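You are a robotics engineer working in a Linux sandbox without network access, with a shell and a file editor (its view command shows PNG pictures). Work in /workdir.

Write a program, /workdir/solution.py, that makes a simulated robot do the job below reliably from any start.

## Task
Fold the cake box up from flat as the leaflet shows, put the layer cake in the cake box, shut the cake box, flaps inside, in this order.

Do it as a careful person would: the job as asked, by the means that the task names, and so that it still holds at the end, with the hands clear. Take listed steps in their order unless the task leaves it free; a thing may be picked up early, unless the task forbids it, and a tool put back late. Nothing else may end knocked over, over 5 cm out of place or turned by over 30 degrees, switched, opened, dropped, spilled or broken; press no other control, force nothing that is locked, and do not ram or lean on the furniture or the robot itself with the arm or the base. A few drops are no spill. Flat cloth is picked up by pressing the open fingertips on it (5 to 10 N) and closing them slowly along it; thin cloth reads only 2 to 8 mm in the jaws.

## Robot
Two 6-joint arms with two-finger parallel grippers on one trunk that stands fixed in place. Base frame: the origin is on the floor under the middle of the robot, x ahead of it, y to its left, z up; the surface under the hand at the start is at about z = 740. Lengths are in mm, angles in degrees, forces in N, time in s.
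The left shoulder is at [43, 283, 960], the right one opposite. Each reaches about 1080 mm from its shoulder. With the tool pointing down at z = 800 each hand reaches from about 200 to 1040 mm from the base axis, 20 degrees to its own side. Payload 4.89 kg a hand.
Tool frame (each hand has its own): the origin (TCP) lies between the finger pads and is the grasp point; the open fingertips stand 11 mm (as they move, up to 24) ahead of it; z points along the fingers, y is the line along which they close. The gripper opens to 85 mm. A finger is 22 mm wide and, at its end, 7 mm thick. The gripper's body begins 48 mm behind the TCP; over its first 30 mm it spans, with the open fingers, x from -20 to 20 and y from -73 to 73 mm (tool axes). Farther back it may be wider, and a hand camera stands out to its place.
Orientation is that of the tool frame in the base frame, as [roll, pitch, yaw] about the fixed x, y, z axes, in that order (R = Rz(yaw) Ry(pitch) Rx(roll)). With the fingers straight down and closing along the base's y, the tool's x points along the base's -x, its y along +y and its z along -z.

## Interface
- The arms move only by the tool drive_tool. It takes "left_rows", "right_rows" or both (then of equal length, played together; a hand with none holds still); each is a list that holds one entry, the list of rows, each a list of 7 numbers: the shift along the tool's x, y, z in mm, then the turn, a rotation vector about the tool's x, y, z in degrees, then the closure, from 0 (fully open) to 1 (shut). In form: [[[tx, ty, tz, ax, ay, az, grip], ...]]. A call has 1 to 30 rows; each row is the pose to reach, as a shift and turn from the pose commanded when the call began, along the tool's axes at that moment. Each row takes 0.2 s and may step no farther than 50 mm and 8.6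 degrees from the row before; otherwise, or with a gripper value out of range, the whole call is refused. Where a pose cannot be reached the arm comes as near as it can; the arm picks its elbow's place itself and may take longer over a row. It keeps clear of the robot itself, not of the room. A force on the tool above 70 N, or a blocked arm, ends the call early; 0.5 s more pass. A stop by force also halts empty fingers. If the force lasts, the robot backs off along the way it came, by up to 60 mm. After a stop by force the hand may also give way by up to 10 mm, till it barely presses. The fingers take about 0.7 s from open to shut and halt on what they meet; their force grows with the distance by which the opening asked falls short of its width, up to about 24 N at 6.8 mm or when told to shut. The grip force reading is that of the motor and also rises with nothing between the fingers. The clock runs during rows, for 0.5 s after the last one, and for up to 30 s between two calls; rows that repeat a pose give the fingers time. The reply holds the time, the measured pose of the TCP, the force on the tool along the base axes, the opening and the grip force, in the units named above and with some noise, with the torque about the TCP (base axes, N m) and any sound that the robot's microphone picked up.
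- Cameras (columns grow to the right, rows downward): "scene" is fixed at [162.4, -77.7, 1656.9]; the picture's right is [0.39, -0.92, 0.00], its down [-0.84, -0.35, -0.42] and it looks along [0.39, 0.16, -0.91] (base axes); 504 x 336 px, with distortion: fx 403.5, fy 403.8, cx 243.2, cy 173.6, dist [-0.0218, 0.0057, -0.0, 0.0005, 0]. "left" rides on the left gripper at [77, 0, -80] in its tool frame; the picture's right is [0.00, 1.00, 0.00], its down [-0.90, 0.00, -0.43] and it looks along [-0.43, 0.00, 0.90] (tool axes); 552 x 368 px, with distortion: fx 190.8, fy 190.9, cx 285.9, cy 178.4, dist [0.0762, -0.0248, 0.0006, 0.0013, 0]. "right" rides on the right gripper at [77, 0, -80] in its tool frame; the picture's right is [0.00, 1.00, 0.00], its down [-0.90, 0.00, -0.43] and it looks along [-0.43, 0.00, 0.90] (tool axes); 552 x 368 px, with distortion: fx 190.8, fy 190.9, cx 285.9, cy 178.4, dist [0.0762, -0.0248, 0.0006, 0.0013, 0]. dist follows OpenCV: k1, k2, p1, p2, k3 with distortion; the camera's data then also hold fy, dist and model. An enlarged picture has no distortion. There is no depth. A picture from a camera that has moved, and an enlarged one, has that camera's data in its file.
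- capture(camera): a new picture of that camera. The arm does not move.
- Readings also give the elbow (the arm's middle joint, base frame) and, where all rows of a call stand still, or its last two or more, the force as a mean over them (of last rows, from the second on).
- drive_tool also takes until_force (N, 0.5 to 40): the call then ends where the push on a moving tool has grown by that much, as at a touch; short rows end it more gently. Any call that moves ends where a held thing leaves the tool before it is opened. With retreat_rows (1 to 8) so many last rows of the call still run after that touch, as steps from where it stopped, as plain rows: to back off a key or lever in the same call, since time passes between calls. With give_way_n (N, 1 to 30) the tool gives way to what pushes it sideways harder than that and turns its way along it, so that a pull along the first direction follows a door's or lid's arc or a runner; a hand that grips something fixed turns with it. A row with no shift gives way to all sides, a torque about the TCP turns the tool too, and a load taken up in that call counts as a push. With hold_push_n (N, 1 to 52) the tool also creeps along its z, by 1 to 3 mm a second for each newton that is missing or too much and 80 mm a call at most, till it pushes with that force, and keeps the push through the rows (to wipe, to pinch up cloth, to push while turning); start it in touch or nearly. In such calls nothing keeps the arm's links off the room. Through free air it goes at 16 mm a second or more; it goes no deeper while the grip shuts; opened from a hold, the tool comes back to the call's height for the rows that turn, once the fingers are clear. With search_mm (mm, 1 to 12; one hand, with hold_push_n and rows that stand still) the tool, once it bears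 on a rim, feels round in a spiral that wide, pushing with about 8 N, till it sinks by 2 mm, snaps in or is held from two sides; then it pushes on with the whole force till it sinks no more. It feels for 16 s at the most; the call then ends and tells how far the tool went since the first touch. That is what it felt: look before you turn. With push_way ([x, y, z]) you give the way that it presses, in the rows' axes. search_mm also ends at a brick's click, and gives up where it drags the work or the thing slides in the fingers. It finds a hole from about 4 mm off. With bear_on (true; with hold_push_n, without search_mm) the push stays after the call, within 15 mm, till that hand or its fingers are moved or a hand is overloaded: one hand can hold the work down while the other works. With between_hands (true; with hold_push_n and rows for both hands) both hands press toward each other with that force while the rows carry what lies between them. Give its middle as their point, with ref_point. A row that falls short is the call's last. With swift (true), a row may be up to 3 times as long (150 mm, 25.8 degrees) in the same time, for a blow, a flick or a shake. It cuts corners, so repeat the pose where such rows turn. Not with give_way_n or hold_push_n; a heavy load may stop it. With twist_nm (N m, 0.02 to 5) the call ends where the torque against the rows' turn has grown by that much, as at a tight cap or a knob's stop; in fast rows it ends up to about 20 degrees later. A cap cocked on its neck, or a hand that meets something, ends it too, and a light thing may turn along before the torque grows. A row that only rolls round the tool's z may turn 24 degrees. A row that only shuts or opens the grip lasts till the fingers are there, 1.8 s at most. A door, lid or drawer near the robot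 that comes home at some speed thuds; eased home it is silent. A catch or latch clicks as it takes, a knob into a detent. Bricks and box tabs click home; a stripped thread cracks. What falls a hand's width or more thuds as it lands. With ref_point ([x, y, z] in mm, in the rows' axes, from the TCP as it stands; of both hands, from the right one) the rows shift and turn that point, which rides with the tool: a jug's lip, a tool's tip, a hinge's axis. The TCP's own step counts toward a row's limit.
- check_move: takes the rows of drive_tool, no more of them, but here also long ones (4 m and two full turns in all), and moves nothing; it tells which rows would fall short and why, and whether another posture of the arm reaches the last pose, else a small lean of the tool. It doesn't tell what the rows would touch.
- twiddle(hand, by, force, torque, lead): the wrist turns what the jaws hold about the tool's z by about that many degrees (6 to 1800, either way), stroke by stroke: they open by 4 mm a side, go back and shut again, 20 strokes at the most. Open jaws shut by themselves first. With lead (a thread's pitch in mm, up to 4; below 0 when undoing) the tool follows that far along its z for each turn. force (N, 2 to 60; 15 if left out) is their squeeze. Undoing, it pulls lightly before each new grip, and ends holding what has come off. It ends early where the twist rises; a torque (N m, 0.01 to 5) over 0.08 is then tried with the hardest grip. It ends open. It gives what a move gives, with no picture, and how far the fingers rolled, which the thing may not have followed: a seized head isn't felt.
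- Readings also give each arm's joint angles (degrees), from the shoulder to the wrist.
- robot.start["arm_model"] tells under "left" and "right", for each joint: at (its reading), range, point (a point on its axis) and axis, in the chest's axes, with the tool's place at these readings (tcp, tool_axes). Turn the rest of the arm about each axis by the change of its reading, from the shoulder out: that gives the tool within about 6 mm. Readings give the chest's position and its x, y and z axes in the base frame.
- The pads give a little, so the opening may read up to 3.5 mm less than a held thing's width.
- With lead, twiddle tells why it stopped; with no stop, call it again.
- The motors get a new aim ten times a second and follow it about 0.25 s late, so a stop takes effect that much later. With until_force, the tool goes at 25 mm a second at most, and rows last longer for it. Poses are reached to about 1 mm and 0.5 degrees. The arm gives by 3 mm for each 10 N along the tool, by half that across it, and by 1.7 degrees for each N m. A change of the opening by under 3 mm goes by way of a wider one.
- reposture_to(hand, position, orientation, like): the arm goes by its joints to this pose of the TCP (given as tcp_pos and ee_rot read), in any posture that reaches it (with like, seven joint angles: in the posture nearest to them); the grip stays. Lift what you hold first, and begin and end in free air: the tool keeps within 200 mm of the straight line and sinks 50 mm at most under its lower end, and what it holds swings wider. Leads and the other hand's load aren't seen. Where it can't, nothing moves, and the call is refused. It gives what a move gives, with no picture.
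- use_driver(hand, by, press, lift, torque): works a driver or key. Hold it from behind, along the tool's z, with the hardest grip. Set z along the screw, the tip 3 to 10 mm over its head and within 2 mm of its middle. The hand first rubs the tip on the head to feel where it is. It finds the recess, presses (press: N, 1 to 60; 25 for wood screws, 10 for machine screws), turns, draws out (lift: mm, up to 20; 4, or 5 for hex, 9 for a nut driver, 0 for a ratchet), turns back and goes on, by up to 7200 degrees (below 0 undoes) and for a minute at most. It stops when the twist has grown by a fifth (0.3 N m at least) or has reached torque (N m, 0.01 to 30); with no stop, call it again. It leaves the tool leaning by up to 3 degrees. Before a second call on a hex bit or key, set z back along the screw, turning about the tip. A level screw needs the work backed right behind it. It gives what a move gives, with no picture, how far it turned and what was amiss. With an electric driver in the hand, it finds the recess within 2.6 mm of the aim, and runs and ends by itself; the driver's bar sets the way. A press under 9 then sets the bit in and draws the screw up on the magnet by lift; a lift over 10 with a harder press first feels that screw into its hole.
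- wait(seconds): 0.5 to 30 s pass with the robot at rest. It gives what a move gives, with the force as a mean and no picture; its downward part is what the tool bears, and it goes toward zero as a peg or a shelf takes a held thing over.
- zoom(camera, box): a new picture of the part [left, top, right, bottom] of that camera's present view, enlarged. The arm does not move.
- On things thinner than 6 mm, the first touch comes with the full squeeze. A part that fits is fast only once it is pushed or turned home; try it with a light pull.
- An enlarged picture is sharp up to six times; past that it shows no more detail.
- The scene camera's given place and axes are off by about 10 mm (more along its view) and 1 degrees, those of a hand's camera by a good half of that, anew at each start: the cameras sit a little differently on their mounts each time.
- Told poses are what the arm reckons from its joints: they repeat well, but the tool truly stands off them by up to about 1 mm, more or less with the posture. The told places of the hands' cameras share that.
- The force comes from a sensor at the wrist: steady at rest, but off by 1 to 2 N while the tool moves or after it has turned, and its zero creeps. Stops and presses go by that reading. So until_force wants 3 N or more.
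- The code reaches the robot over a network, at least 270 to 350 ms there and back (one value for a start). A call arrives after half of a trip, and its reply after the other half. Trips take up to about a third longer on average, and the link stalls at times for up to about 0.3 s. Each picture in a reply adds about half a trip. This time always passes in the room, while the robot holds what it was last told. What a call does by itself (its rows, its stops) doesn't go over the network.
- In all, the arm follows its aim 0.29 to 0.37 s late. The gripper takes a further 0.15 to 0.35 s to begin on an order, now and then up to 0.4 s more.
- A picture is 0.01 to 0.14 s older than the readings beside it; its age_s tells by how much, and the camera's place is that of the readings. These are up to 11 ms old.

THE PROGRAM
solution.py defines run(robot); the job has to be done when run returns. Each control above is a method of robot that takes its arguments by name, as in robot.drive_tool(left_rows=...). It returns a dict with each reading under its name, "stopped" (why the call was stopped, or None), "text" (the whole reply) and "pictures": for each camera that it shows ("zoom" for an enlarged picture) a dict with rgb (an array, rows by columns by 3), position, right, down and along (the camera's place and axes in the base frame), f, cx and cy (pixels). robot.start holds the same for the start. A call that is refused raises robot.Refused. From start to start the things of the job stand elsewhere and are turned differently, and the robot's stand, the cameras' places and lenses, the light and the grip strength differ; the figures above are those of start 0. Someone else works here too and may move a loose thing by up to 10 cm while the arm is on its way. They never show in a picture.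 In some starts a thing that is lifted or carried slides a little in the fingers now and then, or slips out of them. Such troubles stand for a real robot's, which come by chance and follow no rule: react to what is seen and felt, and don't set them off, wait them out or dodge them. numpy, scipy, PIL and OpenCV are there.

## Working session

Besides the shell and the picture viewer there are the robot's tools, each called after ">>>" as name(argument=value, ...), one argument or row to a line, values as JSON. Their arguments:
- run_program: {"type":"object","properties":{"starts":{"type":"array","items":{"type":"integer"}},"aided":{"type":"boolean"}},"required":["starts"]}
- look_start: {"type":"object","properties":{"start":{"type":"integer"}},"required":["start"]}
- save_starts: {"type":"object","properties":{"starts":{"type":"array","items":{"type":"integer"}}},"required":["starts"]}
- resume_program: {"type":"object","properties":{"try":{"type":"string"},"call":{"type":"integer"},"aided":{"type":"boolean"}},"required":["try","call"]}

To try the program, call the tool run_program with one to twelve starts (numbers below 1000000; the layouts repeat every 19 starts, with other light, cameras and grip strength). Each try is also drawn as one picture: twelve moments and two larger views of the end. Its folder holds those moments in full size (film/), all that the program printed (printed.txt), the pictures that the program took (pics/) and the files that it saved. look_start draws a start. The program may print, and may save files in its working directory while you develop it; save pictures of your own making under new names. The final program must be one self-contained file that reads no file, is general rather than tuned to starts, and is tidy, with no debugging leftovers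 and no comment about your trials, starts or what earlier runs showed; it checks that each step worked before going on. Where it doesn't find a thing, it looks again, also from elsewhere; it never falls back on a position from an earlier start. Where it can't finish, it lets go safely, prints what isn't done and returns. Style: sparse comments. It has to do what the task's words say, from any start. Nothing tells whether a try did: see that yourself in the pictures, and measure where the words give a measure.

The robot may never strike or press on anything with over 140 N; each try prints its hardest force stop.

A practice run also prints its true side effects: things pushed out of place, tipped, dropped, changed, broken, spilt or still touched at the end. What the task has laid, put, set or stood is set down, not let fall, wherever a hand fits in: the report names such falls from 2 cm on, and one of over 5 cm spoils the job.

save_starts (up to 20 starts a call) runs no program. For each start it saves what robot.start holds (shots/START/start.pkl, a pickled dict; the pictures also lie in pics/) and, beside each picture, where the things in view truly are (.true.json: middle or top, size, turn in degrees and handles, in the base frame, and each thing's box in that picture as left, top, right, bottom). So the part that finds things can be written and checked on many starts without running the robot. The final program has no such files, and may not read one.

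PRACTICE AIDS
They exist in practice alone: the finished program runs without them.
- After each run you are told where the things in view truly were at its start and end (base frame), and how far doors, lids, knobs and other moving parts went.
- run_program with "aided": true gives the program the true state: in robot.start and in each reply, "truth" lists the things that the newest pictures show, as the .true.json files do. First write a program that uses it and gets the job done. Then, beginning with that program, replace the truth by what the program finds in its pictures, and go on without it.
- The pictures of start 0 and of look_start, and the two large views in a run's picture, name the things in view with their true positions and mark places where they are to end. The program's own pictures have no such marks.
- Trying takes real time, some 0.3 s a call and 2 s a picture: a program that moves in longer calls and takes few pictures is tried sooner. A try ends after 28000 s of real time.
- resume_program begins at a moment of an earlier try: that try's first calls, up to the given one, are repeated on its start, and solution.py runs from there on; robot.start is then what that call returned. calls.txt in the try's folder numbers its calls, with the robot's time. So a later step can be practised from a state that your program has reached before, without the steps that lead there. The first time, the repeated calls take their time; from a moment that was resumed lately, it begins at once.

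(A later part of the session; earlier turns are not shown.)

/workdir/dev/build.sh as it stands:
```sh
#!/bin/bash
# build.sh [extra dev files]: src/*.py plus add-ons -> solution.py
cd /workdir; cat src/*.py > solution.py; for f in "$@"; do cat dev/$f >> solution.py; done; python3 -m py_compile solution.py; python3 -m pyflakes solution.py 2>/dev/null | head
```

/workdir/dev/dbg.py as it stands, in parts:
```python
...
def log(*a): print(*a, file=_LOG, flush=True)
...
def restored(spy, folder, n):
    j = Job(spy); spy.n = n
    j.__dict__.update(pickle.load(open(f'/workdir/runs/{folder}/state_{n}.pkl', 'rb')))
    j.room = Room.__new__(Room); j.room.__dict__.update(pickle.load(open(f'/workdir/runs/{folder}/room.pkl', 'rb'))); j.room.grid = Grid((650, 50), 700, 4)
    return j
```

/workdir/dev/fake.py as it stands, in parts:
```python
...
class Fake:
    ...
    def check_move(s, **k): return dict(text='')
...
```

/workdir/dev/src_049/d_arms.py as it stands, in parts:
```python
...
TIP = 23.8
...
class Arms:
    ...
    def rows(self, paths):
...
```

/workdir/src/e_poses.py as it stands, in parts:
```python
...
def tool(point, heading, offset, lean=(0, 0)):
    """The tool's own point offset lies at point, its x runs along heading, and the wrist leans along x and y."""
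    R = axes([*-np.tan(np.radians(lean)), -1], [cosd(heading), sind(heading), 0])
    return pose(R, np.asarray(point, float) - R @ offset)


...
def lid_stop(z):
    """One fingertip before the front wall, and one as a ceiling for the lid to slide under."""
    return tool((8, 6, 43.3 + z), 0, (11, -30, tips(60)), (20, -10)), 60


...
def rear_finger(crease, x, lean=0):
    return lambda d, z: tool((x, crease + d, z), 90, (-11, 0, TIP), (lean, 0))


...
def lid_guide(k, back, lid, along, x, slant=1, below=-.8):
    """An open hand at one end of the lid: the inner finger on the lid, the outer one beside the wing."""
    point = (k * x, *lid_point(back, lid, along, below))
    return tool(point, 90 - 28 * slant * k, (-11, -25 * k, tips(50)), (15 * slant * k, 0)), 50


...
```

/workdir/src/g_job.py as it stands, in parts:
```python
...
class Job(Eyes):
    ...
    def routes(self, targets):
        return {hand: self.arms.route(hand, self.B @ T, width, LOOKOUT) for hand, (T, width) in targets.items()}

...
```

```bash
cd /workdir; for s in 6 5; do echo == $s; sed -n '/^crease_lid/,$p' runs/050_start$s/log.txt | cut -c1-200 | head -60; done
```

```text
== 6
crease_lid [] #232
    glance lr err[1.2 0.7 -0.3] d0.3 sh1.00 n266
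    go r[-0.2 -1.3 -4.0] err[1.0 0.9 -0.2] w+=44 w-=43 flap=65
    go r[-0.5 1.3 0.0] err[1.0 0.9 -0.2] w+=44 w-=43 flap=74
    go r[-0.3 1.5 1.6] err[1.0 0.9 -0.2] back=-1 w+=44 w-=43 flap=80
    go r[-0.4 3.9 2.6] err[1.0 0.9 -0.2] back=-1 w+=44 w-=43 flap=90
    go r[-1.8 6.7 3.0] err[1.0 0.9 -0.2] back=-1 lid=0 w+=44 w-=43 flap=90
    catch off -0.7 d -3.3 z -0.3 f[-1.8 6.7 3.0]
    go r[0.1 1.0 1.8] err[1.0 0.9 -0.2] back=60 lid=42 w+=44 w-=43 flap=66
    go r[0.3 0.6 0.8] err[1.0 0.9 -0.2] back=74 lid=69 w+=44 w-=43 flap=66
    go r[-0.3 0.6 2.1] err[1.1 0.9 -1.2] back=75 lid=87 w+=24 w-=23 flap=66
    go r[0.0 0.0 -0.4] err[1.1 0.9 -1.2] back=33 lid=43 w+=34 w-=33 flap=66
  look #251 t452 [590.2 231.0 91.8] err[1.0 0.7 -0.2] sh0.99 w+=36/34 w-=34/33 flap=65/66 back=36/33 lid=40/43
tuck_lid [] #251
    glance lr err[-0.8 1.7 -0.0] d2.0 sh0.86 n496
    guide [36.0 39.7 62.0 62.0 0.6 -32.4] l[-1.1 -0.4 0.3] r[-0.4 -1.6 -2.5] err[1.0 0.7 -0.2] back=33 lid=43 w+=34 w-=33 flap=66
    guide [50.1 49.9 68.0 62.0 0.6] l[0.7 -0.3 0.0] r[-0.1 0.7 -1.3] err[1.0 0.7 -0.2] back=50 lid=49 w+=34 w-=37 flap=66
    guide [50.1 49.9 68.0 41.0] l[2.8 -0.4 0.3] r[-2.8 0.8 -0.3] err[1.0 0.7 -0.2] back=47 lid=54 w+=96 w-=104 flap=66
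    guide [52.0 95.0 47.5 41.0] l[1.3 -0.7 1.8] r[-1.3 1.0 1.0] err[1.0 0.7 -0.2] back=43 lid=100 w+=96 w-=104 flap=66
    guide [52.0 95.0 47.5 57.0] l[0.2 0.1 0.6] r[0.0 0.4 -0.2] err[-2.0 0.9 -0.2] back=45 lid=100 w+=87 w-=87 flap=66
    guide [52.0 118.0 48.0 58.0] l[0.3 -0.0 1.2] r[0.0 0.2 0.8] err[-2.0 0.9 -0.2] back=47 lid=120 w+=87 w-=87 flap=66
    guide [52.0 118.0 48.0 58.0 1.0 -15.0] l[0.4 -0.1 -0.4] r[-0.9 0.3 -0.8] err[-2.0 0.9 -0.2] back=47 lid=119 w+=87 w-=87 flap=66
  look #265 t478 [590.0 233.9 92.0] err[1.0 0.9 -0.0] sh0.96 w+=88/87 w-=88/87 flap=65/66 back=47/47 lid=115/116
push_home [] #265
    glance lr err[0.9 -0.0 -0.1] d0.9 sh0.99 n348
    go right tip[-2.7 59.9 33.1] l[0.8 -1.4 1.3] r[0.5 3.0 0.4] err[1.1 3.9 -0.0] back=86 lid=93 w+=87 w-=87 flap=87
    go right tip[-2.8 58.2 32.5] l[1.2 -1.4 1.1] r[-0.3 2.8 0.3] err[1.1 3.9 -0.0] back=89 lid=91 w+=87 w-=87 flap=89
    go right tip[-2.9 57.1 32.5] l[1.1 -1.8 1.2] r[0.4 3.3 -0.1] err[1.1 3.9 -0.0] back=90 lid=90 w+=87 w-=87 flap=90
    go right tip[-2.9 56.3 32.4] l[1.0 -3.0 0.5] r[-0.9 5.3 0.2] err[1.1 4.9 -0.0] back=90 lid=90 w+=87 w-=87 flap=91
    go right tip[-2.8 55.5 32.5] l[1.4 -3.9 0.2] r[-0.6 6.3 0.2] err[1.1 5.9 -0.0] back=90 lid=90 w+=87 w-=87 flap=91
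    go right tip[-2.7 54.4 32.5] l[1.5 -5.8 0.2] r[-0.9 8.7 1.1] err[0.2 7.0 -0.0] back=90 lid=90 w+=87 w-=87 flap=91
    go right tip[-2.4 78.2 31.4] l[1.0 0.4 1.7] r[-0.2 0.0 -0.5] err[1.0 2.9 -0.0] back=88 lid=91 w+=87 w-=87 flap=88
    go left tip[-4.1 -27.1 52.2] l[0.4 0.6 1.2] r[-0.3 -0.3 -0.4] err[1.0 2.9 -0.0] back=86 lid=93 w+=87 w-=87 flap=86
  look #281 t509 [592.2 234.1 92.2] err[1.2 0.7 0.2] sh0.95 w+=88/87 w-=88/87 flap=86/84 back=83/83 lid=95/95
push_home [] #281
    glance lr err[2.0 -0.2 0.2] d1.2 sh1.00 n376
    go right tip[-2.9 60.5 32.0] l[1.3 -0.2 1.3] r[0.9 2.7 0.6] err[1.2 2.7 0.2] back=87 lid=93 w+=87 w-=87 flap=87
    go right tip[-3.0 58.4 32.2] l[1.5 -0.5 1.6] r[-0.6 2.6 0.3] err[1.2 2.7 0.2] back=90 lid=90 w+=87 w-=87 flap=90
    go right tip[-2.7 56.9 32.2] l[1.3 -1.8 1.4] r[-0.4 3.8 0.0] err[0.3 3.7 0.2] back=90 lid=90 w+=87 w-=87 flap=90
    go right tip[-2.7 56.5 32.2] l[1.8 -2.4 1.1] r[-0.2 4.6 0.3] err[0.3 4.7 0.2] back=90 lid=90 w+=87 w-=87 flap=91
    go right tip[-2.1 55.8 32.4] l[1.6 -4.7 0.4] r[-1.0 5.9 0.5] err[0.3 5.7 0.2] back=90 lid=90 w+=87 w-=87 flap=91
    go right tip[-2.2 54.6 32.3] l[1.4 -6.0 0.2] r[-0.5 8.3 0.5] err[0.4 6.7 0.2] back=90 lid=90 w+=87 w-=87 flap=91
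    go right tip[-2.9 78.1 31.7] l[1.1 0.4 1.0] r[0.3 0.4 -0.5] err[1.2 2.7 0.2] back=88 lid=92 w+=87 w-=87 flap=88
    go left tip[-4.0 -27.6 52.1] l[1.2 1.2 -0.3] r[0.3 0.2 -0.5] err[1.2 2.7 0.2] back=86 lid=93 w+=87 w-=87 flap=86
  look #297 t538 [594.3 234.6 92.3] err[1.6 0.7 0.3] sh0.98 w+=88/87 w-=88/87 flap=86/84 back=83/84 lid=94/95
push_home [] #297
    glance lr err[2.1 -0.2 0.3] d1.0 sh1.00 n370
    go right tip[-3.0 60.6 31.9] l[2.0 -1.2 2.3] r[0.6 3.0 0.6] err[0.7 2.7 -0.7] back=87 lid=93 w+=87 w-=87 flap=87
    go right tip[-3.2 58.6 32.1] l[1.8 -1.1 2.4] r[-0.9 2.8 0.1] err[0.7 2.7 -0.7] back=90 lid=90 w+=87 w-=87 flap=90
    go right tip[-2.8 57.5 32.2] l[1.6 -1.6 2.2] r[-0.3 3.5 -0.2] err[0.8 3.7 -0.7] back=90 lid=90 w+=87 w-=87 flap=90
    go right tip[-2.9 56.4 32.3] l[1.8 -3.1 1.3] r[-0.8 5.2 0.0] err[0.7 4.7 0.3] back=90 lid=90 w+=87 w-=87 flap=91
    go right tip[-2.8 55.9 32.3] l[1.8 -4.6 0.2] r[0.3 6.6 0.5] err[0.9 5.7 -0.7] back=90 lid=90 w+=87 w-=87 flap=91
    go right tip[-2.6 54.9 32.2] l[2.6 -6.3 -0.2] r[-1.0 8.6 1.2] err[0.9 5.7 -0.7] back=90 lid=90 w+=87 w-=87 flap=91
    go right tip[-3.0 78.3 31.4] l[1.7 -0.8 1.9] r[0.2 -0.2 0.1] err[0.7 2.7 0.3] back=88 lid=92 w+=87 w-=87 flap=88
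    go left tip[-4.3 -27.8 52.1] l[1.0 0.6 0.8] r[0.2 -0.0 0.0] err[0.7 2.7 0.3] back=87 lid=92 w+=87 w-=87 flap=87
  look #313 t568 [596.6 234.9 92.5] err[0.9 0.4 0.5] sh1.00 w+=88/87 w-=88/87 flap=86/84 back=83/84 lid=94/94
push_home [] #313
    glance lr err[1.8 -0.4 0.4] d1.2 sh1.00 n369
    go right tip[-2.6 59.9 31.7] l[2.0 -2.0 0.5] r[0.6 2.7 0.2] err[0.0 3.4 -0.5] back=86 lid=93 w+=87 w-=87 flap=86
    go right tip[-3.2 58.5 31.9] l[1.7 -1.8 0.9] r[0.6 2.6 0.5] err[1.1 4.4 -0.5] back=88 lid=92 w+=87 w-=87 flap=88
== 5
crease_lid [] #204
    glance lr err[-0.4 0.8 -0.3] d1.5 sh0.87 n296
    go r[1.5 1.3 1.2] err[0.7 -0.0 -0.1] w+=44 w-=43 flap=63
    go r[0.1 1.0 0.2] err[0.7 -0.0 -0.1] w+=44 w-=43 flap=78
    go r[-0.9 3.2 4.4] err[0.7 -0.0 -0.1] w+=44 w-=43 flap=81
    go r[-4.2 8.5 3.6] err[0.7 -0.0 -0.1] w+=44 w-=43 flap=90
    catch off 1.1 d -2.2 z -1.3 f[-4.2 8.5 3.6]
    go r[-0.9 0.7 0.4] err[0.7 -0.0 -0.1] back=70 lid=30 w+=44 w-=43 flap=63
    go r[-0.9 1.4 0.3] err[0.7 -0.0 -0.1] back=92 lid=47 w+=44 w-=43 flap=63
    go r[0.7 0.9 1.4] err[0.7 -0.0 -0.1] back=92 lid=68 w+=16 w-=16 flap=63
    go r[-0.5 -0.3 0.3] err[0.7 -0.0 -0.1] back=49 lid=33 w+=33 w-=32 flap=63
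  look #222 t393 [552.9 274.0 93.1] err[1.0 0.1 0.1] sh1.00 w+=35/33 w-=34/32 flap=63/63 back=50/49 lid=33/33
tuck_lid [] #222
    glance lr err[4.0 0.6 0.2] d3.0 sh0.84 n469
    guide [49.9 32.5 62.0 62.0 0.6 -29.0] l[-2.0 0.2 -1.9] r[1.2 0.4 1.1] err[1.0 0.1 0.1] back=49 lid=33 w+=33 w-=32 flap=63
    guide [60.1 39.9 68.0 62.0 0.6] l[0.1 0.8 -0.7] r[-0.5 0.6 0.0] err[1.0 0.1 0.1] back=63 lid=35 w+=35 w-=35 flap=63
    guide [60.1 39.9 68.0 41.0] l[2.0 0.1 -0.2] r[-2.6 0.6 -0.3] err[0.0 0.1 0.1] back=61 lid=39 w+=96 w-=99 flap=63
    guide [52.0 95.0 47.5 41.0] l[1.7 0.6 1.6] r[-1.6 -0.5 0.4] err[0.0 0.1 0.1] back=51 lid=94 w+=97 w-=99 flap=63
    guide [52.0 95.0 47.5 57.0] l[-0.7 0.3 0.3] r[-0.4 0.4 -0.7] err[-2.0 0.2 0.1] back=55 lid=91 w+=87 w-=87 flap=63
    guide [52.0 118.0 48.0 58.0] l[0.4 -0.0 1.7] r[-0.2 -0.3 0.1] err[-2.0 0.2 0.1] back=60 lid=112 w+=87 w-=87 flap=63
    guide [52.0 118.0 48.0 58.0 1.0 -15.0] l[-0.2 0.1 -0.7] r[-0.8 0.1 -0.9] err[-2.0 0.2 0.1] back=60 lid=112 w+=87 w-=87 flap=63
  look #236 t418 [552.6 276.2 92.8] err[0.2 0.4 -0.2] sh0.94 w+=88/87 w-=88/87 flap=63/63 back=60/60 lid=112/112
push_home [] #236
    glance lr err[0.4 0.2 -0.4] d0.3 sh0.96 n356
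    go right tip[-3.1 60.5 32.0] l[-0.7 -2.4 -1.1] r[0.6 2.3 0.3] err[0.4 3.4 -0.2] back=88 lid=93 w+=87 w-=87 flap=87
    go right tip[-3.4 58.7 32.1] l[-0.7 -2.8 -1.2] r[0.3 2.6 0.5] err[0.5 3.4 -1.2] back=90 lid=91 w+=87 w-=87 flap=89
    go right tip[-3.4 57.6 32.1] l[-0.8 -3.7 -1.4] r[-0.7 3.3 0.3] err[0.5 4.4 -1.2] back=91 lid=90 w+=87 w-=87 flap=90
    go right tip[-2.9 56.7 32.0] l[-0.7 -5.0 -2.0] r[-1.3 4.3 0.3] err[-0.5 4.5 -1.2] back=91 lid=90 w+=87 w-=87 flap=90
    go right tip[-3.0 55.8 32.3] l[-0.2 -6.6 -2.1] r[-0.9 7.1 0.8] err[-0.4 5.5 -1.2] back=91 lid=90 w+=87 w-=87 flap=90
    go right tip[-3.1 55.1 32.2] l[-0.5 -7.7 -2.6] r[-0.7 8.0 0.9] err[-0.3 6.5 -1.2] back=91 lid=90 w+=87 w-=87 flap=90
    go right tip[-2.6 78.7 31.8] l[-1.1 -1.6 -0.7] r[0.1 -0.7 -0.4] err[0.4 2.4 -1.2] back=90 lid=90 w+=87 w-=87 flap=90
    go left tip[-4.1 -27.2 51.4] l[-1.3 0.2 -1.5] r[-0.0 -0.5 0.1] err[0.4 2.4 -1.2] back=90 lid=90 w+=87 w-=87 flap=90
  look #252 t448 [554.2 277.0 93.7] err[1.0 0.7 -0.3] sh0.94 w+=88/87 w-=88/87 flap=86/90 back=91/90 lid=92/90
PRINT The box is folded up and shut, with the cake in it.
end #253 t452 s+=89 s-=89 e+=90 e-=90 front=89 ridge=88 inner=91 back=90 lid=90 w+=87 w-=87 flap=90
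```

```bash
cd /workdir; sed -n '/^lock_front/,$p' runs/050_start13/log.txt | grep -v '^    go ' | cut -c1-190 | head -70; ls runs/050_start13 | head -50 | tr '\n' ' '; cat dev/r.py
```

```text
lock_front [] #116
    glance lr err[-1.3 2.3 -0.0] d1.0 sh0.92 n458
  look #144 t252 [672.9 146.0 82.4] err[-1.0 -0.1 -0.6] sh0.84 s-=84/79 e-=90/79 s+=81/79 e+=90/79 ridge=92/12 inner=87/80 front=43/50
    goal [709.6 137.5 86.0] lack -2
slide [] #144
    glance l err[-0.7 -1.6 -0.3] d1.6 sh0.91 n172
  look #155 t278 [707.8 139.6 85.7] err[0.5 1.2 -0.3] sh0.84 s-=85/79 e-=90/78 s+=85/79 e+=89/78 ridge=92/12 inner=86/80 front=24/49
lock_front [] #155
    glance lr err[-1.0 2.3 -0.3] d1.8 sh0.70 n455
      #175 drive_tool: heard: click, click
  look #182 t322 [704.4 140.0 85.6] err[-0.3 3.6 -0.4] sh0.94 s-=92/89 e-=90/90 s+=92/89 e+=90/90 ridge=92/86 inner=87/93 front=85/89
    goal [767.6 157.4 80.0] lack 1
slide [] #182
    glance l err[-0.8 -1.3 -0.5] d5.0 sh0.98 n217
  look #193 t345 [770.0 158.1 79.9] err[-0.0 1.0 -0.1] sh0.88 ridge=92/86 inner=87/93
crease_wing [1] #193
    glance lr err[-0.6 2.7 -0.1] d1.8 sh0.84 n365
    catch off 0.3 d -3.0 z 1.5 f[8.9 2.0 0.7]
  look #212 t372 [770.1 158.0 79.9] err[-0.1 0.9 -0.1] sh0.89 ridge=92/86 inner=87/93 w+=46/42
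crease_wing [-1] #212
    glance lr err[-0.5 0.5 0.0] d0.5 sh0.89 n404
    catch off 0.1 d -2.2 z -1.2 f[-8.1 0.1 3.0]
  look #228 t397 [770.8 158.6 79.9] err[-0.6 1.1 -0.1] sh0.87 ridge=92/86 inner=87/93 w+=45/42 w-=48/45
crease_flap [] #228
    glance lr err[-1.1 0.6 0.4] d0.8 sh0.75 n257
    catch off -2.7 d -7.4 z -0.7 f[-3.8 10.9 0.9]
  look #251 t436 [773.5 160.9 80.8] err[-0.1 0.5 -0.2] sh0.99 ridge=92/86 inner=87/94 w+=45/42 w-=48/45 flap=66/66
    cake in False err[0.6 2.8 -0.7] [-260.9 105.4 0.0]
    goal [759.9 149.5 80.0] lack 1
slide [] #251
    glance l err[-0.4 -1.5 -0.4] d2.0 sh0.97 n214
  look #262 t459 [759.0 150.6 79.7] err[-0.5 0.9 -0.3] sh0.98 ridge=92/86 inner=87/94 w+=45/42 w-=48/45 flap=66/66
put_cake [] #262
    cake [625.4 -82.1 130.1] err[1.1 -0.4 -0.9]
    glance l err[0.6 0.3 0.0] d1.2 sh0.95 n151
    set down: width 49.6 grip 0.0
    down at 47.4 [752.0, 782.0]
PRINT putting the cake in: the cake slipped out of the fingers
  look #277 t484 [759.1 150.7 79.7] err[-0.4 0.8 -0.3] sh0.98 ridge=92/86 inner=87/94 w+=44/42 w-=49/45 flap=65/66
    cake in False err[1.8 0.3 -13.4] [-252.8 89.1 0.0]
    goal [759.8 149.2 80.0] lack 1
slide [] #277
    glance l err[-0.8 -0.9 -0.4] d1.8 sh0.96 n222
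  look #288 t506 [758.8 150.7 79.3] err[-0.4 0.1 -0.7] sh0.98 ridge=92/86 inner=87/94 w+=45/42 w-=48/45 flap=66/66
put_cake [] #288
    cake [625.9 -82.4 129.9] err[1.7 -0.2 -0.1]
    glance l err[1.0 -0.8 -0.3] d1.7 sh0.95 n150
    glance l err[1.0 -0.7 -0.4] d1.6 sh0.94 n127
    set down: width 52.0 grip 10.9
      #301 stop: stopped in row 15 (right hand): the force on the tool changed by as much as was asked; the commanded pose now 
    down at 6.0 [742.0, 772.0]
  look #305 t537 [759.0 150.7 79.3] err[-0.3 -0.1 -0.7] sh0.97 ridge=92/86 inner=87/94 w+=45/42 w-=48/45 flap=65/66
    cake in True err[-0.4 -2.0 0.0] [3.2 4.7 0.0]
crease_lid [] #305
      #306 check_move: left hand would fall short: row 5 (row 5: the arm would meet the other arm; short by 14.0 mm and 0.0 degrees; another posture of the arm reaches the last pose)
      #306 check_move: right hand would fall short: row 5 (row 5: the arm would meet the other arm; short by 25.0 mm and 0.0 degrees; another posture of the arm reaches the last pose)
      #307 check_move: left hand would fall short: row 10 (row 10: the arm would meet the other arm; short by 11.0 mm and 0.0 degrees; another posture of the arm reaches the last pose)
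      #308 check_move: right hand would fall short: row 9, 10 (row 9: the arm would meet the other arm; short by 29.0 mm and 13.0 degrees; another posture of the arm reaches the last pose)
PRINT creasing the lid: the hands cannot get there
  look #312 t543 [759.1 150.9 79.1] err[-0.1 -0.1 -0.9] sh0.94 ridge=92/86 inner=87/94 w+=46/42 w-=47/45 flap=67/66 back=1/0 lid=-0/0
crease_lid [] #312
      #313 check_move: left hand would fall short: row 5 (row 5: the arm would meet the other arm; short by 19.0 mm and 0.0 degrees; another posture of the arm reaches the last pose)
      #313 check_move: right hand would fall short: row 5 (row 5: the arm would meet the other arm; short by 25.0 mm and 0.0 degrees; another posture of the arm reaches the last pose)
      #314 check_move: left hand would fall short: row 10 (row 10: the arm would meet the other arm; short by 15.0 mm and 0.0 degrees; another posture of the arm reaches the last pose)
      #315 check_move: right hand would fall short: row 9, 10 (row 9: the arm would meet the other arm; short by 30.0 mm and 14.0 degrees; another posture of the arm reaches the last pose)
PRINT creasing the lid: the hands cannot get there
  look #319 t549 [759.0 150.9 79.3] err[-0.1 0.0 -0.7] sh0.98 ridge=92/86 inner=87/94 w+=44/42 w-=47/45 flap=67/66 back=1/0 lid=-1/0
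crease_lid [] #319
      #320 check_move: left hand would fall short: row 5 (row 5: the arm would meet the other arm; short by 12.0 mm and 0.0 degrees; another posture of the arm reaches the last pose)
      #320 check_move: right hand would fall short: row 5 (row 5: the arm would meet the other arm; short by 24.0 mm and 0.0 degrees; another posture of the arm reaches the last pose)
calls.txt film film.png log.txt pics printed.txt room.pkl shots.pkl solution.py state_100.pkl state_116.pkl state_144.pkl state_155.pkl state_182.pkl state_193.pkl state_212.pkl state_228.pkl state_251.pkl state_26.pkl state_262.pkl state_277.pkl state_288.pkl state_305.pkl state_312.pkl state_319.pkl state_326.pkl state_333.pkl state_340.pkl state_39.pkl state_58.pkl state_71.pkl state_84.pkl state_9.pkl def resume(spy):
    A = Arms(spy._r)
    H = lambda k: holder(k, 50, 55, 50)(0)
    pairs = {
        'side+': ((end_finger(1, 91, 0)(-35, 12), 0), holder(-1, 55, 0, 56)(0)),
        'side-': (holder(1, 55, 0, 56)(0), (end_finger(-1, 91, 0)(-35, 12), 0)),
        'ear+': ((ear_finger(1, 145), 0), H(-1)), 'ear-': (H(1), (ear_finger(-1, 145), 0)),
        'in0': ((front_finger(-96.5)(48, 0), 0), H(-1)), 'in1': ((front_finger(-96.5)(-35, 12), 0), H(-1)),
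        'fr': ((front_finger(-49.5)(12, 45), 0), H(-1)), 'str': (straddle(90, 180, 0), H(-1)), 'rid': (straddle(90, 180, 0), ridge_finger(40)),
        'w+': ((end_finger(1, 87.5, 150)(0, 28), 0), holder(-1, 35, 113, 30)(0)), 'w-': (holder(1, 35, 113, 30)(0), (end_finger(-1, 87.5, 150)(0, 28), 0)),
        'fl0': (holder(1, 30, 113, 30)(0), (rear_finger(183.6, -30)(40, 0), 0)), 'fl1': (holder(1, 30, 113, 30)(0), (rear_finger(183.6, -30)(-18, 21), 0)),
        'cake': ((tool((175, 39, 186), 0, (0, 0, TIP)), 0), (cake_grip(0, 4, 6), 52)), 'cake1': ((tool((175, 39, 186), 0, (0, 0, TIP)), 0), (cake_grip(0, 100, 40), 52)),
        'lid0': (ridge_holder(0), (rear_finger(49.6, -30)(140, 0), 0)), 'lid1': (ridge_holder(0), (rear_finger(49.6, -30)(-74, 82), 0)),
        'gd': (lid_guide(1, 52, 95, 48, 44), lid_guide(-1, 52, 95, 48, 44)),
        'home': (lid_holder(0), (rear_finger(49.6, -8, -15)(-3, 32), 0)), 'homeh': (lid_holder(65), (rear_finger(49.6, -8, -15)(20, 95), 0)),
    }
    for xy in ((420, 60), (500, 200), (715, 140)):
        for yaw in (35, 50, 60, 70, 80, 100, 110, 120, 135):
            B, bad = on_table(*xy, yaw), []
            for name, pair in pairs.items():
                ways = {}
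                for hand, (T, w) in zip(HANDS, pair):
                    T = B @ T
                    far = shifted(T, [-60, 140 * SIDE[hand], 120])
                    ways[hand] = A.route(hand, far, w, 210)[2:] + [T]
                paths = A.paths(ways, 900, 170)
                text = spy._r.check_move(**A.rows(paths))['text']
                n = len(paths['left'])
                for line in text.split('\n'):
                    m = re.search(r'(\w)\w+ hand would fall short: row ([\d, ]+) \(row \d+: (.*?); short by ([\d.]+)', line)
                    if m and str(n) in m.group(2).split(', '):
                        bad.append(f"{name}:{m.group(1)}{'M' if 'other arm' in line else m.group(3)[:7].replace('joint ', 'j')}{float(m.group(4)):.0f}")
            log(xy, yaw, ' '.join(bad))
```

```bash
cd /workdir; cp -r src dev/src_050; cat > dev/r.py <<'EOF'
def resume(spy):
    j = restored(spy, '050_start13', 305)
    A = j.arms
    def probe(left, right):
        ways = j.routes({'left': left, 'right': right})
        for late in (None, 'left', 'right'):
            w = {h: [A.aim[h]] * 5 + way if h == late else way for h, way in ways.items()}
            paths = A.paths(w, 900, 170)
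            text = spy._r.check_move(**A.rows(paths))['text']
            m = re.findall(r'(\w)\w+ hand would fall short: row ([\d, ]+) \(row \d+: (.*?); short by ([\d.]+)', text)
            if not m: return 'ok'
            if late is None: firstm = ' '.join(f"{a}{'M' if 'other' in c else c[:9]}{float(d):.0f}" for a, b, c, d in m)
        return firstm
    for place in ((759, 150.7, 79.3), (770, 158, 79.9), (759, 150, 86), (740, 190, 79)):
        j.place = np.array(place, float)
        log(place)
        for hx, hl in ((55, (0, -22)), (55, (15, -22)), (70, (15, -22)), (55, (25, -15))):
            out = []
            for fx, fl in ((-30, 0), (-30, -12), (-30, -22), (-50, 0)):
                hold = lambda z: (tool((hx, -50, 44 + z), 90, (5, 0, TIP), hl), 0)
                f = rear_finger(49.6, fx, fl)
                out.append('/'.join([probe(hold(65), (f(162, 73), 0)), probe(hold(0), (f(162, 8), 0)), probe(hold(0), (f(0, 127), 0)), probe(hold(0), (f(-62, 97), 0))]))
            log('  ', hx, hl, ' | '.join(out))
        g = lambda k, *a: lid_guide(k, *a)
        log('  tuck', probe(g(1, 49, 33, 62, 62, .6, -29), g(-1, 49, 33, 62, 62, .6, -29)), probe(g(1, 33, 43, 62, 62, .6, -32), g(-1, 33, 43, 62, 62, .6, -32)), probe(g(1, 50, 50, 68, 41), g(-1, 50, 50, 68, 41)), probe(g(1, 52, 95, 47.5, 41), g(-1, 52, 95, 47.5, 41)))
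        f = rear_finger(49.6, -3, -20)
        log('  home', probe(lid_stop(65), (f(40, 80), 0)), probe(lid_stop(0), (f(40, 15), 0)), probe(lid_stop(0), (f(-8, 32), 0)))
EOF
dev/build.sh dbg.py r.py; grep -c "click" runs/0{49,50}_*/log.txt | tr '\n' ' '; grep -c "^lock_front" runs/0{49,50}_*/log.txt | tr '\n' ' '
```

```text
runs/049_start0/log.txt:1 runs/049_start1/log.txt:1 runs/049_start13/log.txt:0 runs/049_start15/log.txt:1 runs/049_start18/log.txt:1 runs/049_start4/log.txt:1 runs/049_start7/log.txt:1 runs/049_start9/log.txt:1 runs/050_start1/log.txt:1 runs/050_start13/log.txt:1 runs/050_start18/log.txt:1 runs/050_start4/log.txt:1 runs/050_start5/log.txt:1 runs/050_start6/log.txt:1 runs/050_start7/log.txt:1 runs/050_start8/log.txt:1 runs/049_start0/log.txt:1 runs/049_start1/log.txt:2 runs/049_start13/log.txt:0 runs/049_start15/log.txt:2 runs/049_start18/log.txt:1 runs/049_start4/log.txt:1 runs/049_start7/log.txt:1 runs/049_start9/log.txt:1 runs/050_start1/log.txt:2 runs/050_start13/log.txt:2 runs/050_start18/log.txt:1 runs/050_start4/log.txt:2 runs/050_start5/log.txt:1 runs/050_start6/log.txt:2 runs/050_start7/log.txt:2 runs/050_start8/log.txt:1 
```

>>> resume_program(
  try="050_start13",
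  call=303,
  aided=true,
)

```text
start 13: the program ran to its end; ended at 623 s after 296 calls; force stops 0; side effects: none; picture: runs/051_start13/film.png
truly, at the start (base frame, mm): cake box middle [779.0, 71.0, 741.0], turned -141.0 degrees; layer cake middle [625.0, -81.0, 767.0], turned -49.0 degrees; cake box inside top [780.0, 70.0, 742.0], turned -141.0 degrees; cake box inner wall middle [706.0, 162.0, 741.0], turned to -0.0 degrees (shut 90.0, open 0.0); cake box wall top middle [720.0, 144.0, 741.0], turned to -0.0 degrees (shut 90.0, open 0.0); cake box left front ear middle [819.0, 199.0, 741.0], turned to -0.0 degrees (shut 90.0, open 0.0); cake board middle [625.0, -81.0, 746.0], turned -53.0 degrees; cake box front wall middle [735.0, 126.0, 741.0], turned to -0.0 degrees (shut 90.0, open 0.0); cake box left side middle [866.0, 142.0, 741.0], turned to -0.0 degrees (shut 90.0, open 0.0); cake box right front ear middle [646.0, 59.0, 741.0], turned to -0.0 degrees (shut 90.0, open 0.0); cake box right side middle [692.0, 1.0, 741.0], turned to -0.0 degrees (shut 90.0, open 0.0); cake box right lid wing middle [788.0, -102.0, 741.0], turned to 0.0 degrees (shut 90.0, open 0.0); cake box back wall middle [824.0, 16.0, 741.0], turned to 0.0 degrees (shut 90.0, open 0.0); cake box lid middle [866.0, -36.0, 741.0], turned to 0.0 degrees (shut 90.0, open 0.0)
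truly, at the end (base frame, mm): cake box middle [759.0, 151.0, 741.0], turned 80.0 degrees; layer cake middle [757.0, 154.0, 757.0], turned -100.0 degrees; cake box inside top [758.0, 151.0, 742.0], turned 80.0 degrees; cake box right side middle [776.0, 241.0, 762.0], turned to 89.8 degrees (shut 90.0, open 0.0); cake box left side middle [743.0, 61.0, 762.0], turned to 89.0 degrees (shut 90.0, open 0.0); cake box wall top middle [806.0, 143.0, 783.0], turned to 85.5 degrees (shut 90.0, open 0.0); cake box right front ear middle [818.0, 206.0, 762.0], turned to 89.6 degrees (shut 90.0, open 0.0); cake box left front ear middle [794.0, 79.0, 762.0], turned to 89.5 degrees (shut 90.0, open 0.0); cake box left lid wing middle [604.0, 80.0, 752.0], turned to 44.9 degrees (shut 90.0, open 0.0); cake box right lid wing middle [639.0, 274.0, 751.0], turned to 42.0 degrees (shut 90.0, open 0.0); cake box inner wall middle [803.0, 143.0, 763.0], turned to 93.5 degrees (shut 90.0, open 0.0); cake box front wall middle [808.0, 142.0, 762.0], turned to 89.3 degrees (shut 90.0, open 0.0); cake box back wall middle [690.0, 164.0, 741.0], turned to 0.0 degrees (shut 90.0, open 0.0); cake box lid middle [624.0, 176.0, 741.0], turned to 0.1 degrees (shut 90.0, open 0.0); cake box lid flap middle [572.0, 186.0, 757.0], turned to 65.9 degrees (shut 90.0, open 0.0); cake board middle [625.0, -81.0, 746.0], turned -53.0 degrees
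truly, parts that move: cake box inner wall turns from 90 (shut) to 0 (open) degrees: -0 at the start, -0 to 147.3 on the way, 93.5 at the end; cake box wall top turns from 90 (shut) to 0 (open) degrees: -0 at the start, -0 to 87.5 on the way, 85.5 at the end; cake box left front ear turns from 90 (shut) to 0 (open) degrees: -0 at the start, -35.7 to 142.3 on the way, 89.5 at the end; cake box front wall turns from 90 (shut) to 0 (open) degrees: -0 at the start, -0.2 to 92.9 on the way, 89.3 at the end; cake box left side turns from 90 (shut) to 0 (open) degrees: -0 at the start, -0 to 153.4 on the way, 89 at the end; cake box right front ear turns from 90 (shut) to 0 (open) degrees: -0 at the start, -36.7 to 140.9 on the way, 89.6 at the end; cake box right side turns from 90 (shut) to 0 (open) degrees: -0 at the start, -0.1 to 153.5 on the way, 89.8 at the end; cake box right lid wing turns from 90 (shut) to 0 (open) degrees: 0 at the start, -0.1 to 84.6 on the way, 42 at the end
```

```bash
cd /workdir; cat runs/051_start13/log.txt | cut -c1-200
```

```text
(759, 150.7, 79.3)
   55 (0, -22) lM15 rM25/ok/ok/ok | ok/ok/ok/ok | ok/ok/ok/ok | ok/ok/ok/ok
   55 (15, -22) ok/ok/ok/ok | ok/ok/ok/ok | ok/ok/ok/ok | ok/ok/ok/ok
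   70 (15, -22) ok/ok/ok/ok | ok/ok/ok/ok | ok/ok/ok/ok | ok/ok/ok/ok
   55 (25, -15) ok/ok/ok/ok | ok/ok/ok/ok | ok/ok/ok/ok | ok/ok/ok/ok
  tuck ok ok ok ok
  home ok ok ok
(770, 158, 79.9)
   55 (0, -22) rM20/ok/ok/ok | ok/ok/ok/ok | ok/ok/ok/ok | ok/ok/ok/ok
   55 (15, -22) ok/ok/ok/ok | ok/ok/ok/ok | ok/ok/ok/ok | ok/ok/ok/ok
   70 (15, -22) ok/ok/ok/ok | ok/ok/ok/ok | ok/ok/ok/ok | ok/ok/ok/ok
   55 (25, -15) ok/ok/ok/ok | ok/ok/ok/ok | ok/ok/ok/ok | ok/ok/ok/ok
  tuck ok ok ok ok
  home ok ok ok
(759, 150, 86)
   55 (0, -22) ok/ok/ok/ok | ok/ok/ok/ok | ok/ok/ok/ok | ok/ok/ok/ok
   55 (15, -22) ok/ok/ok/ok | ok/ok/ok/ok | ok/ok/ok/ok | ok/ok/ok/ok
   70 (15, -22) ok/ok/ok/ok | ok/ok/ok/ok | ok/ok/ok/ok | ok/ok/ok/ok
   55 (25, -15) ok/ok/ok/ok | ok/ok/ok/ok | ok/ok/ok/ok | ok/ok/ok/ok
  tuck ok ok ok ok
  home ok ok ok
(740, 190, 79)
   55 (0, -22) ok/ok/ok/ok | ok/ok/ok/ok | ok/ok/ok/ok | ok/ok/ok/ok
   55 (15, -22) ok/ok/ok/ok | ok/ok/ok/ok | ok/ok/ok/ok | ok/ok/ok/ok
   70 (15, -22) ok/ok/ok/ok | ok/ok/ok/ok | ok/ok/ok/ok | ok/ok/ok/ok
   55 (25, -15) ok/ok/ok/ok | ok/ok/ok/ok | ok/ok/ok/ok | ok/ok/ok/ok
  tuck ok ok ok ok
  home ok ok ok
end #305 t537 s+=90 s-=89 e+=90 e-=90 front=89 ridge=86 inner=94 w+=42 w-=45 flap=66
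```

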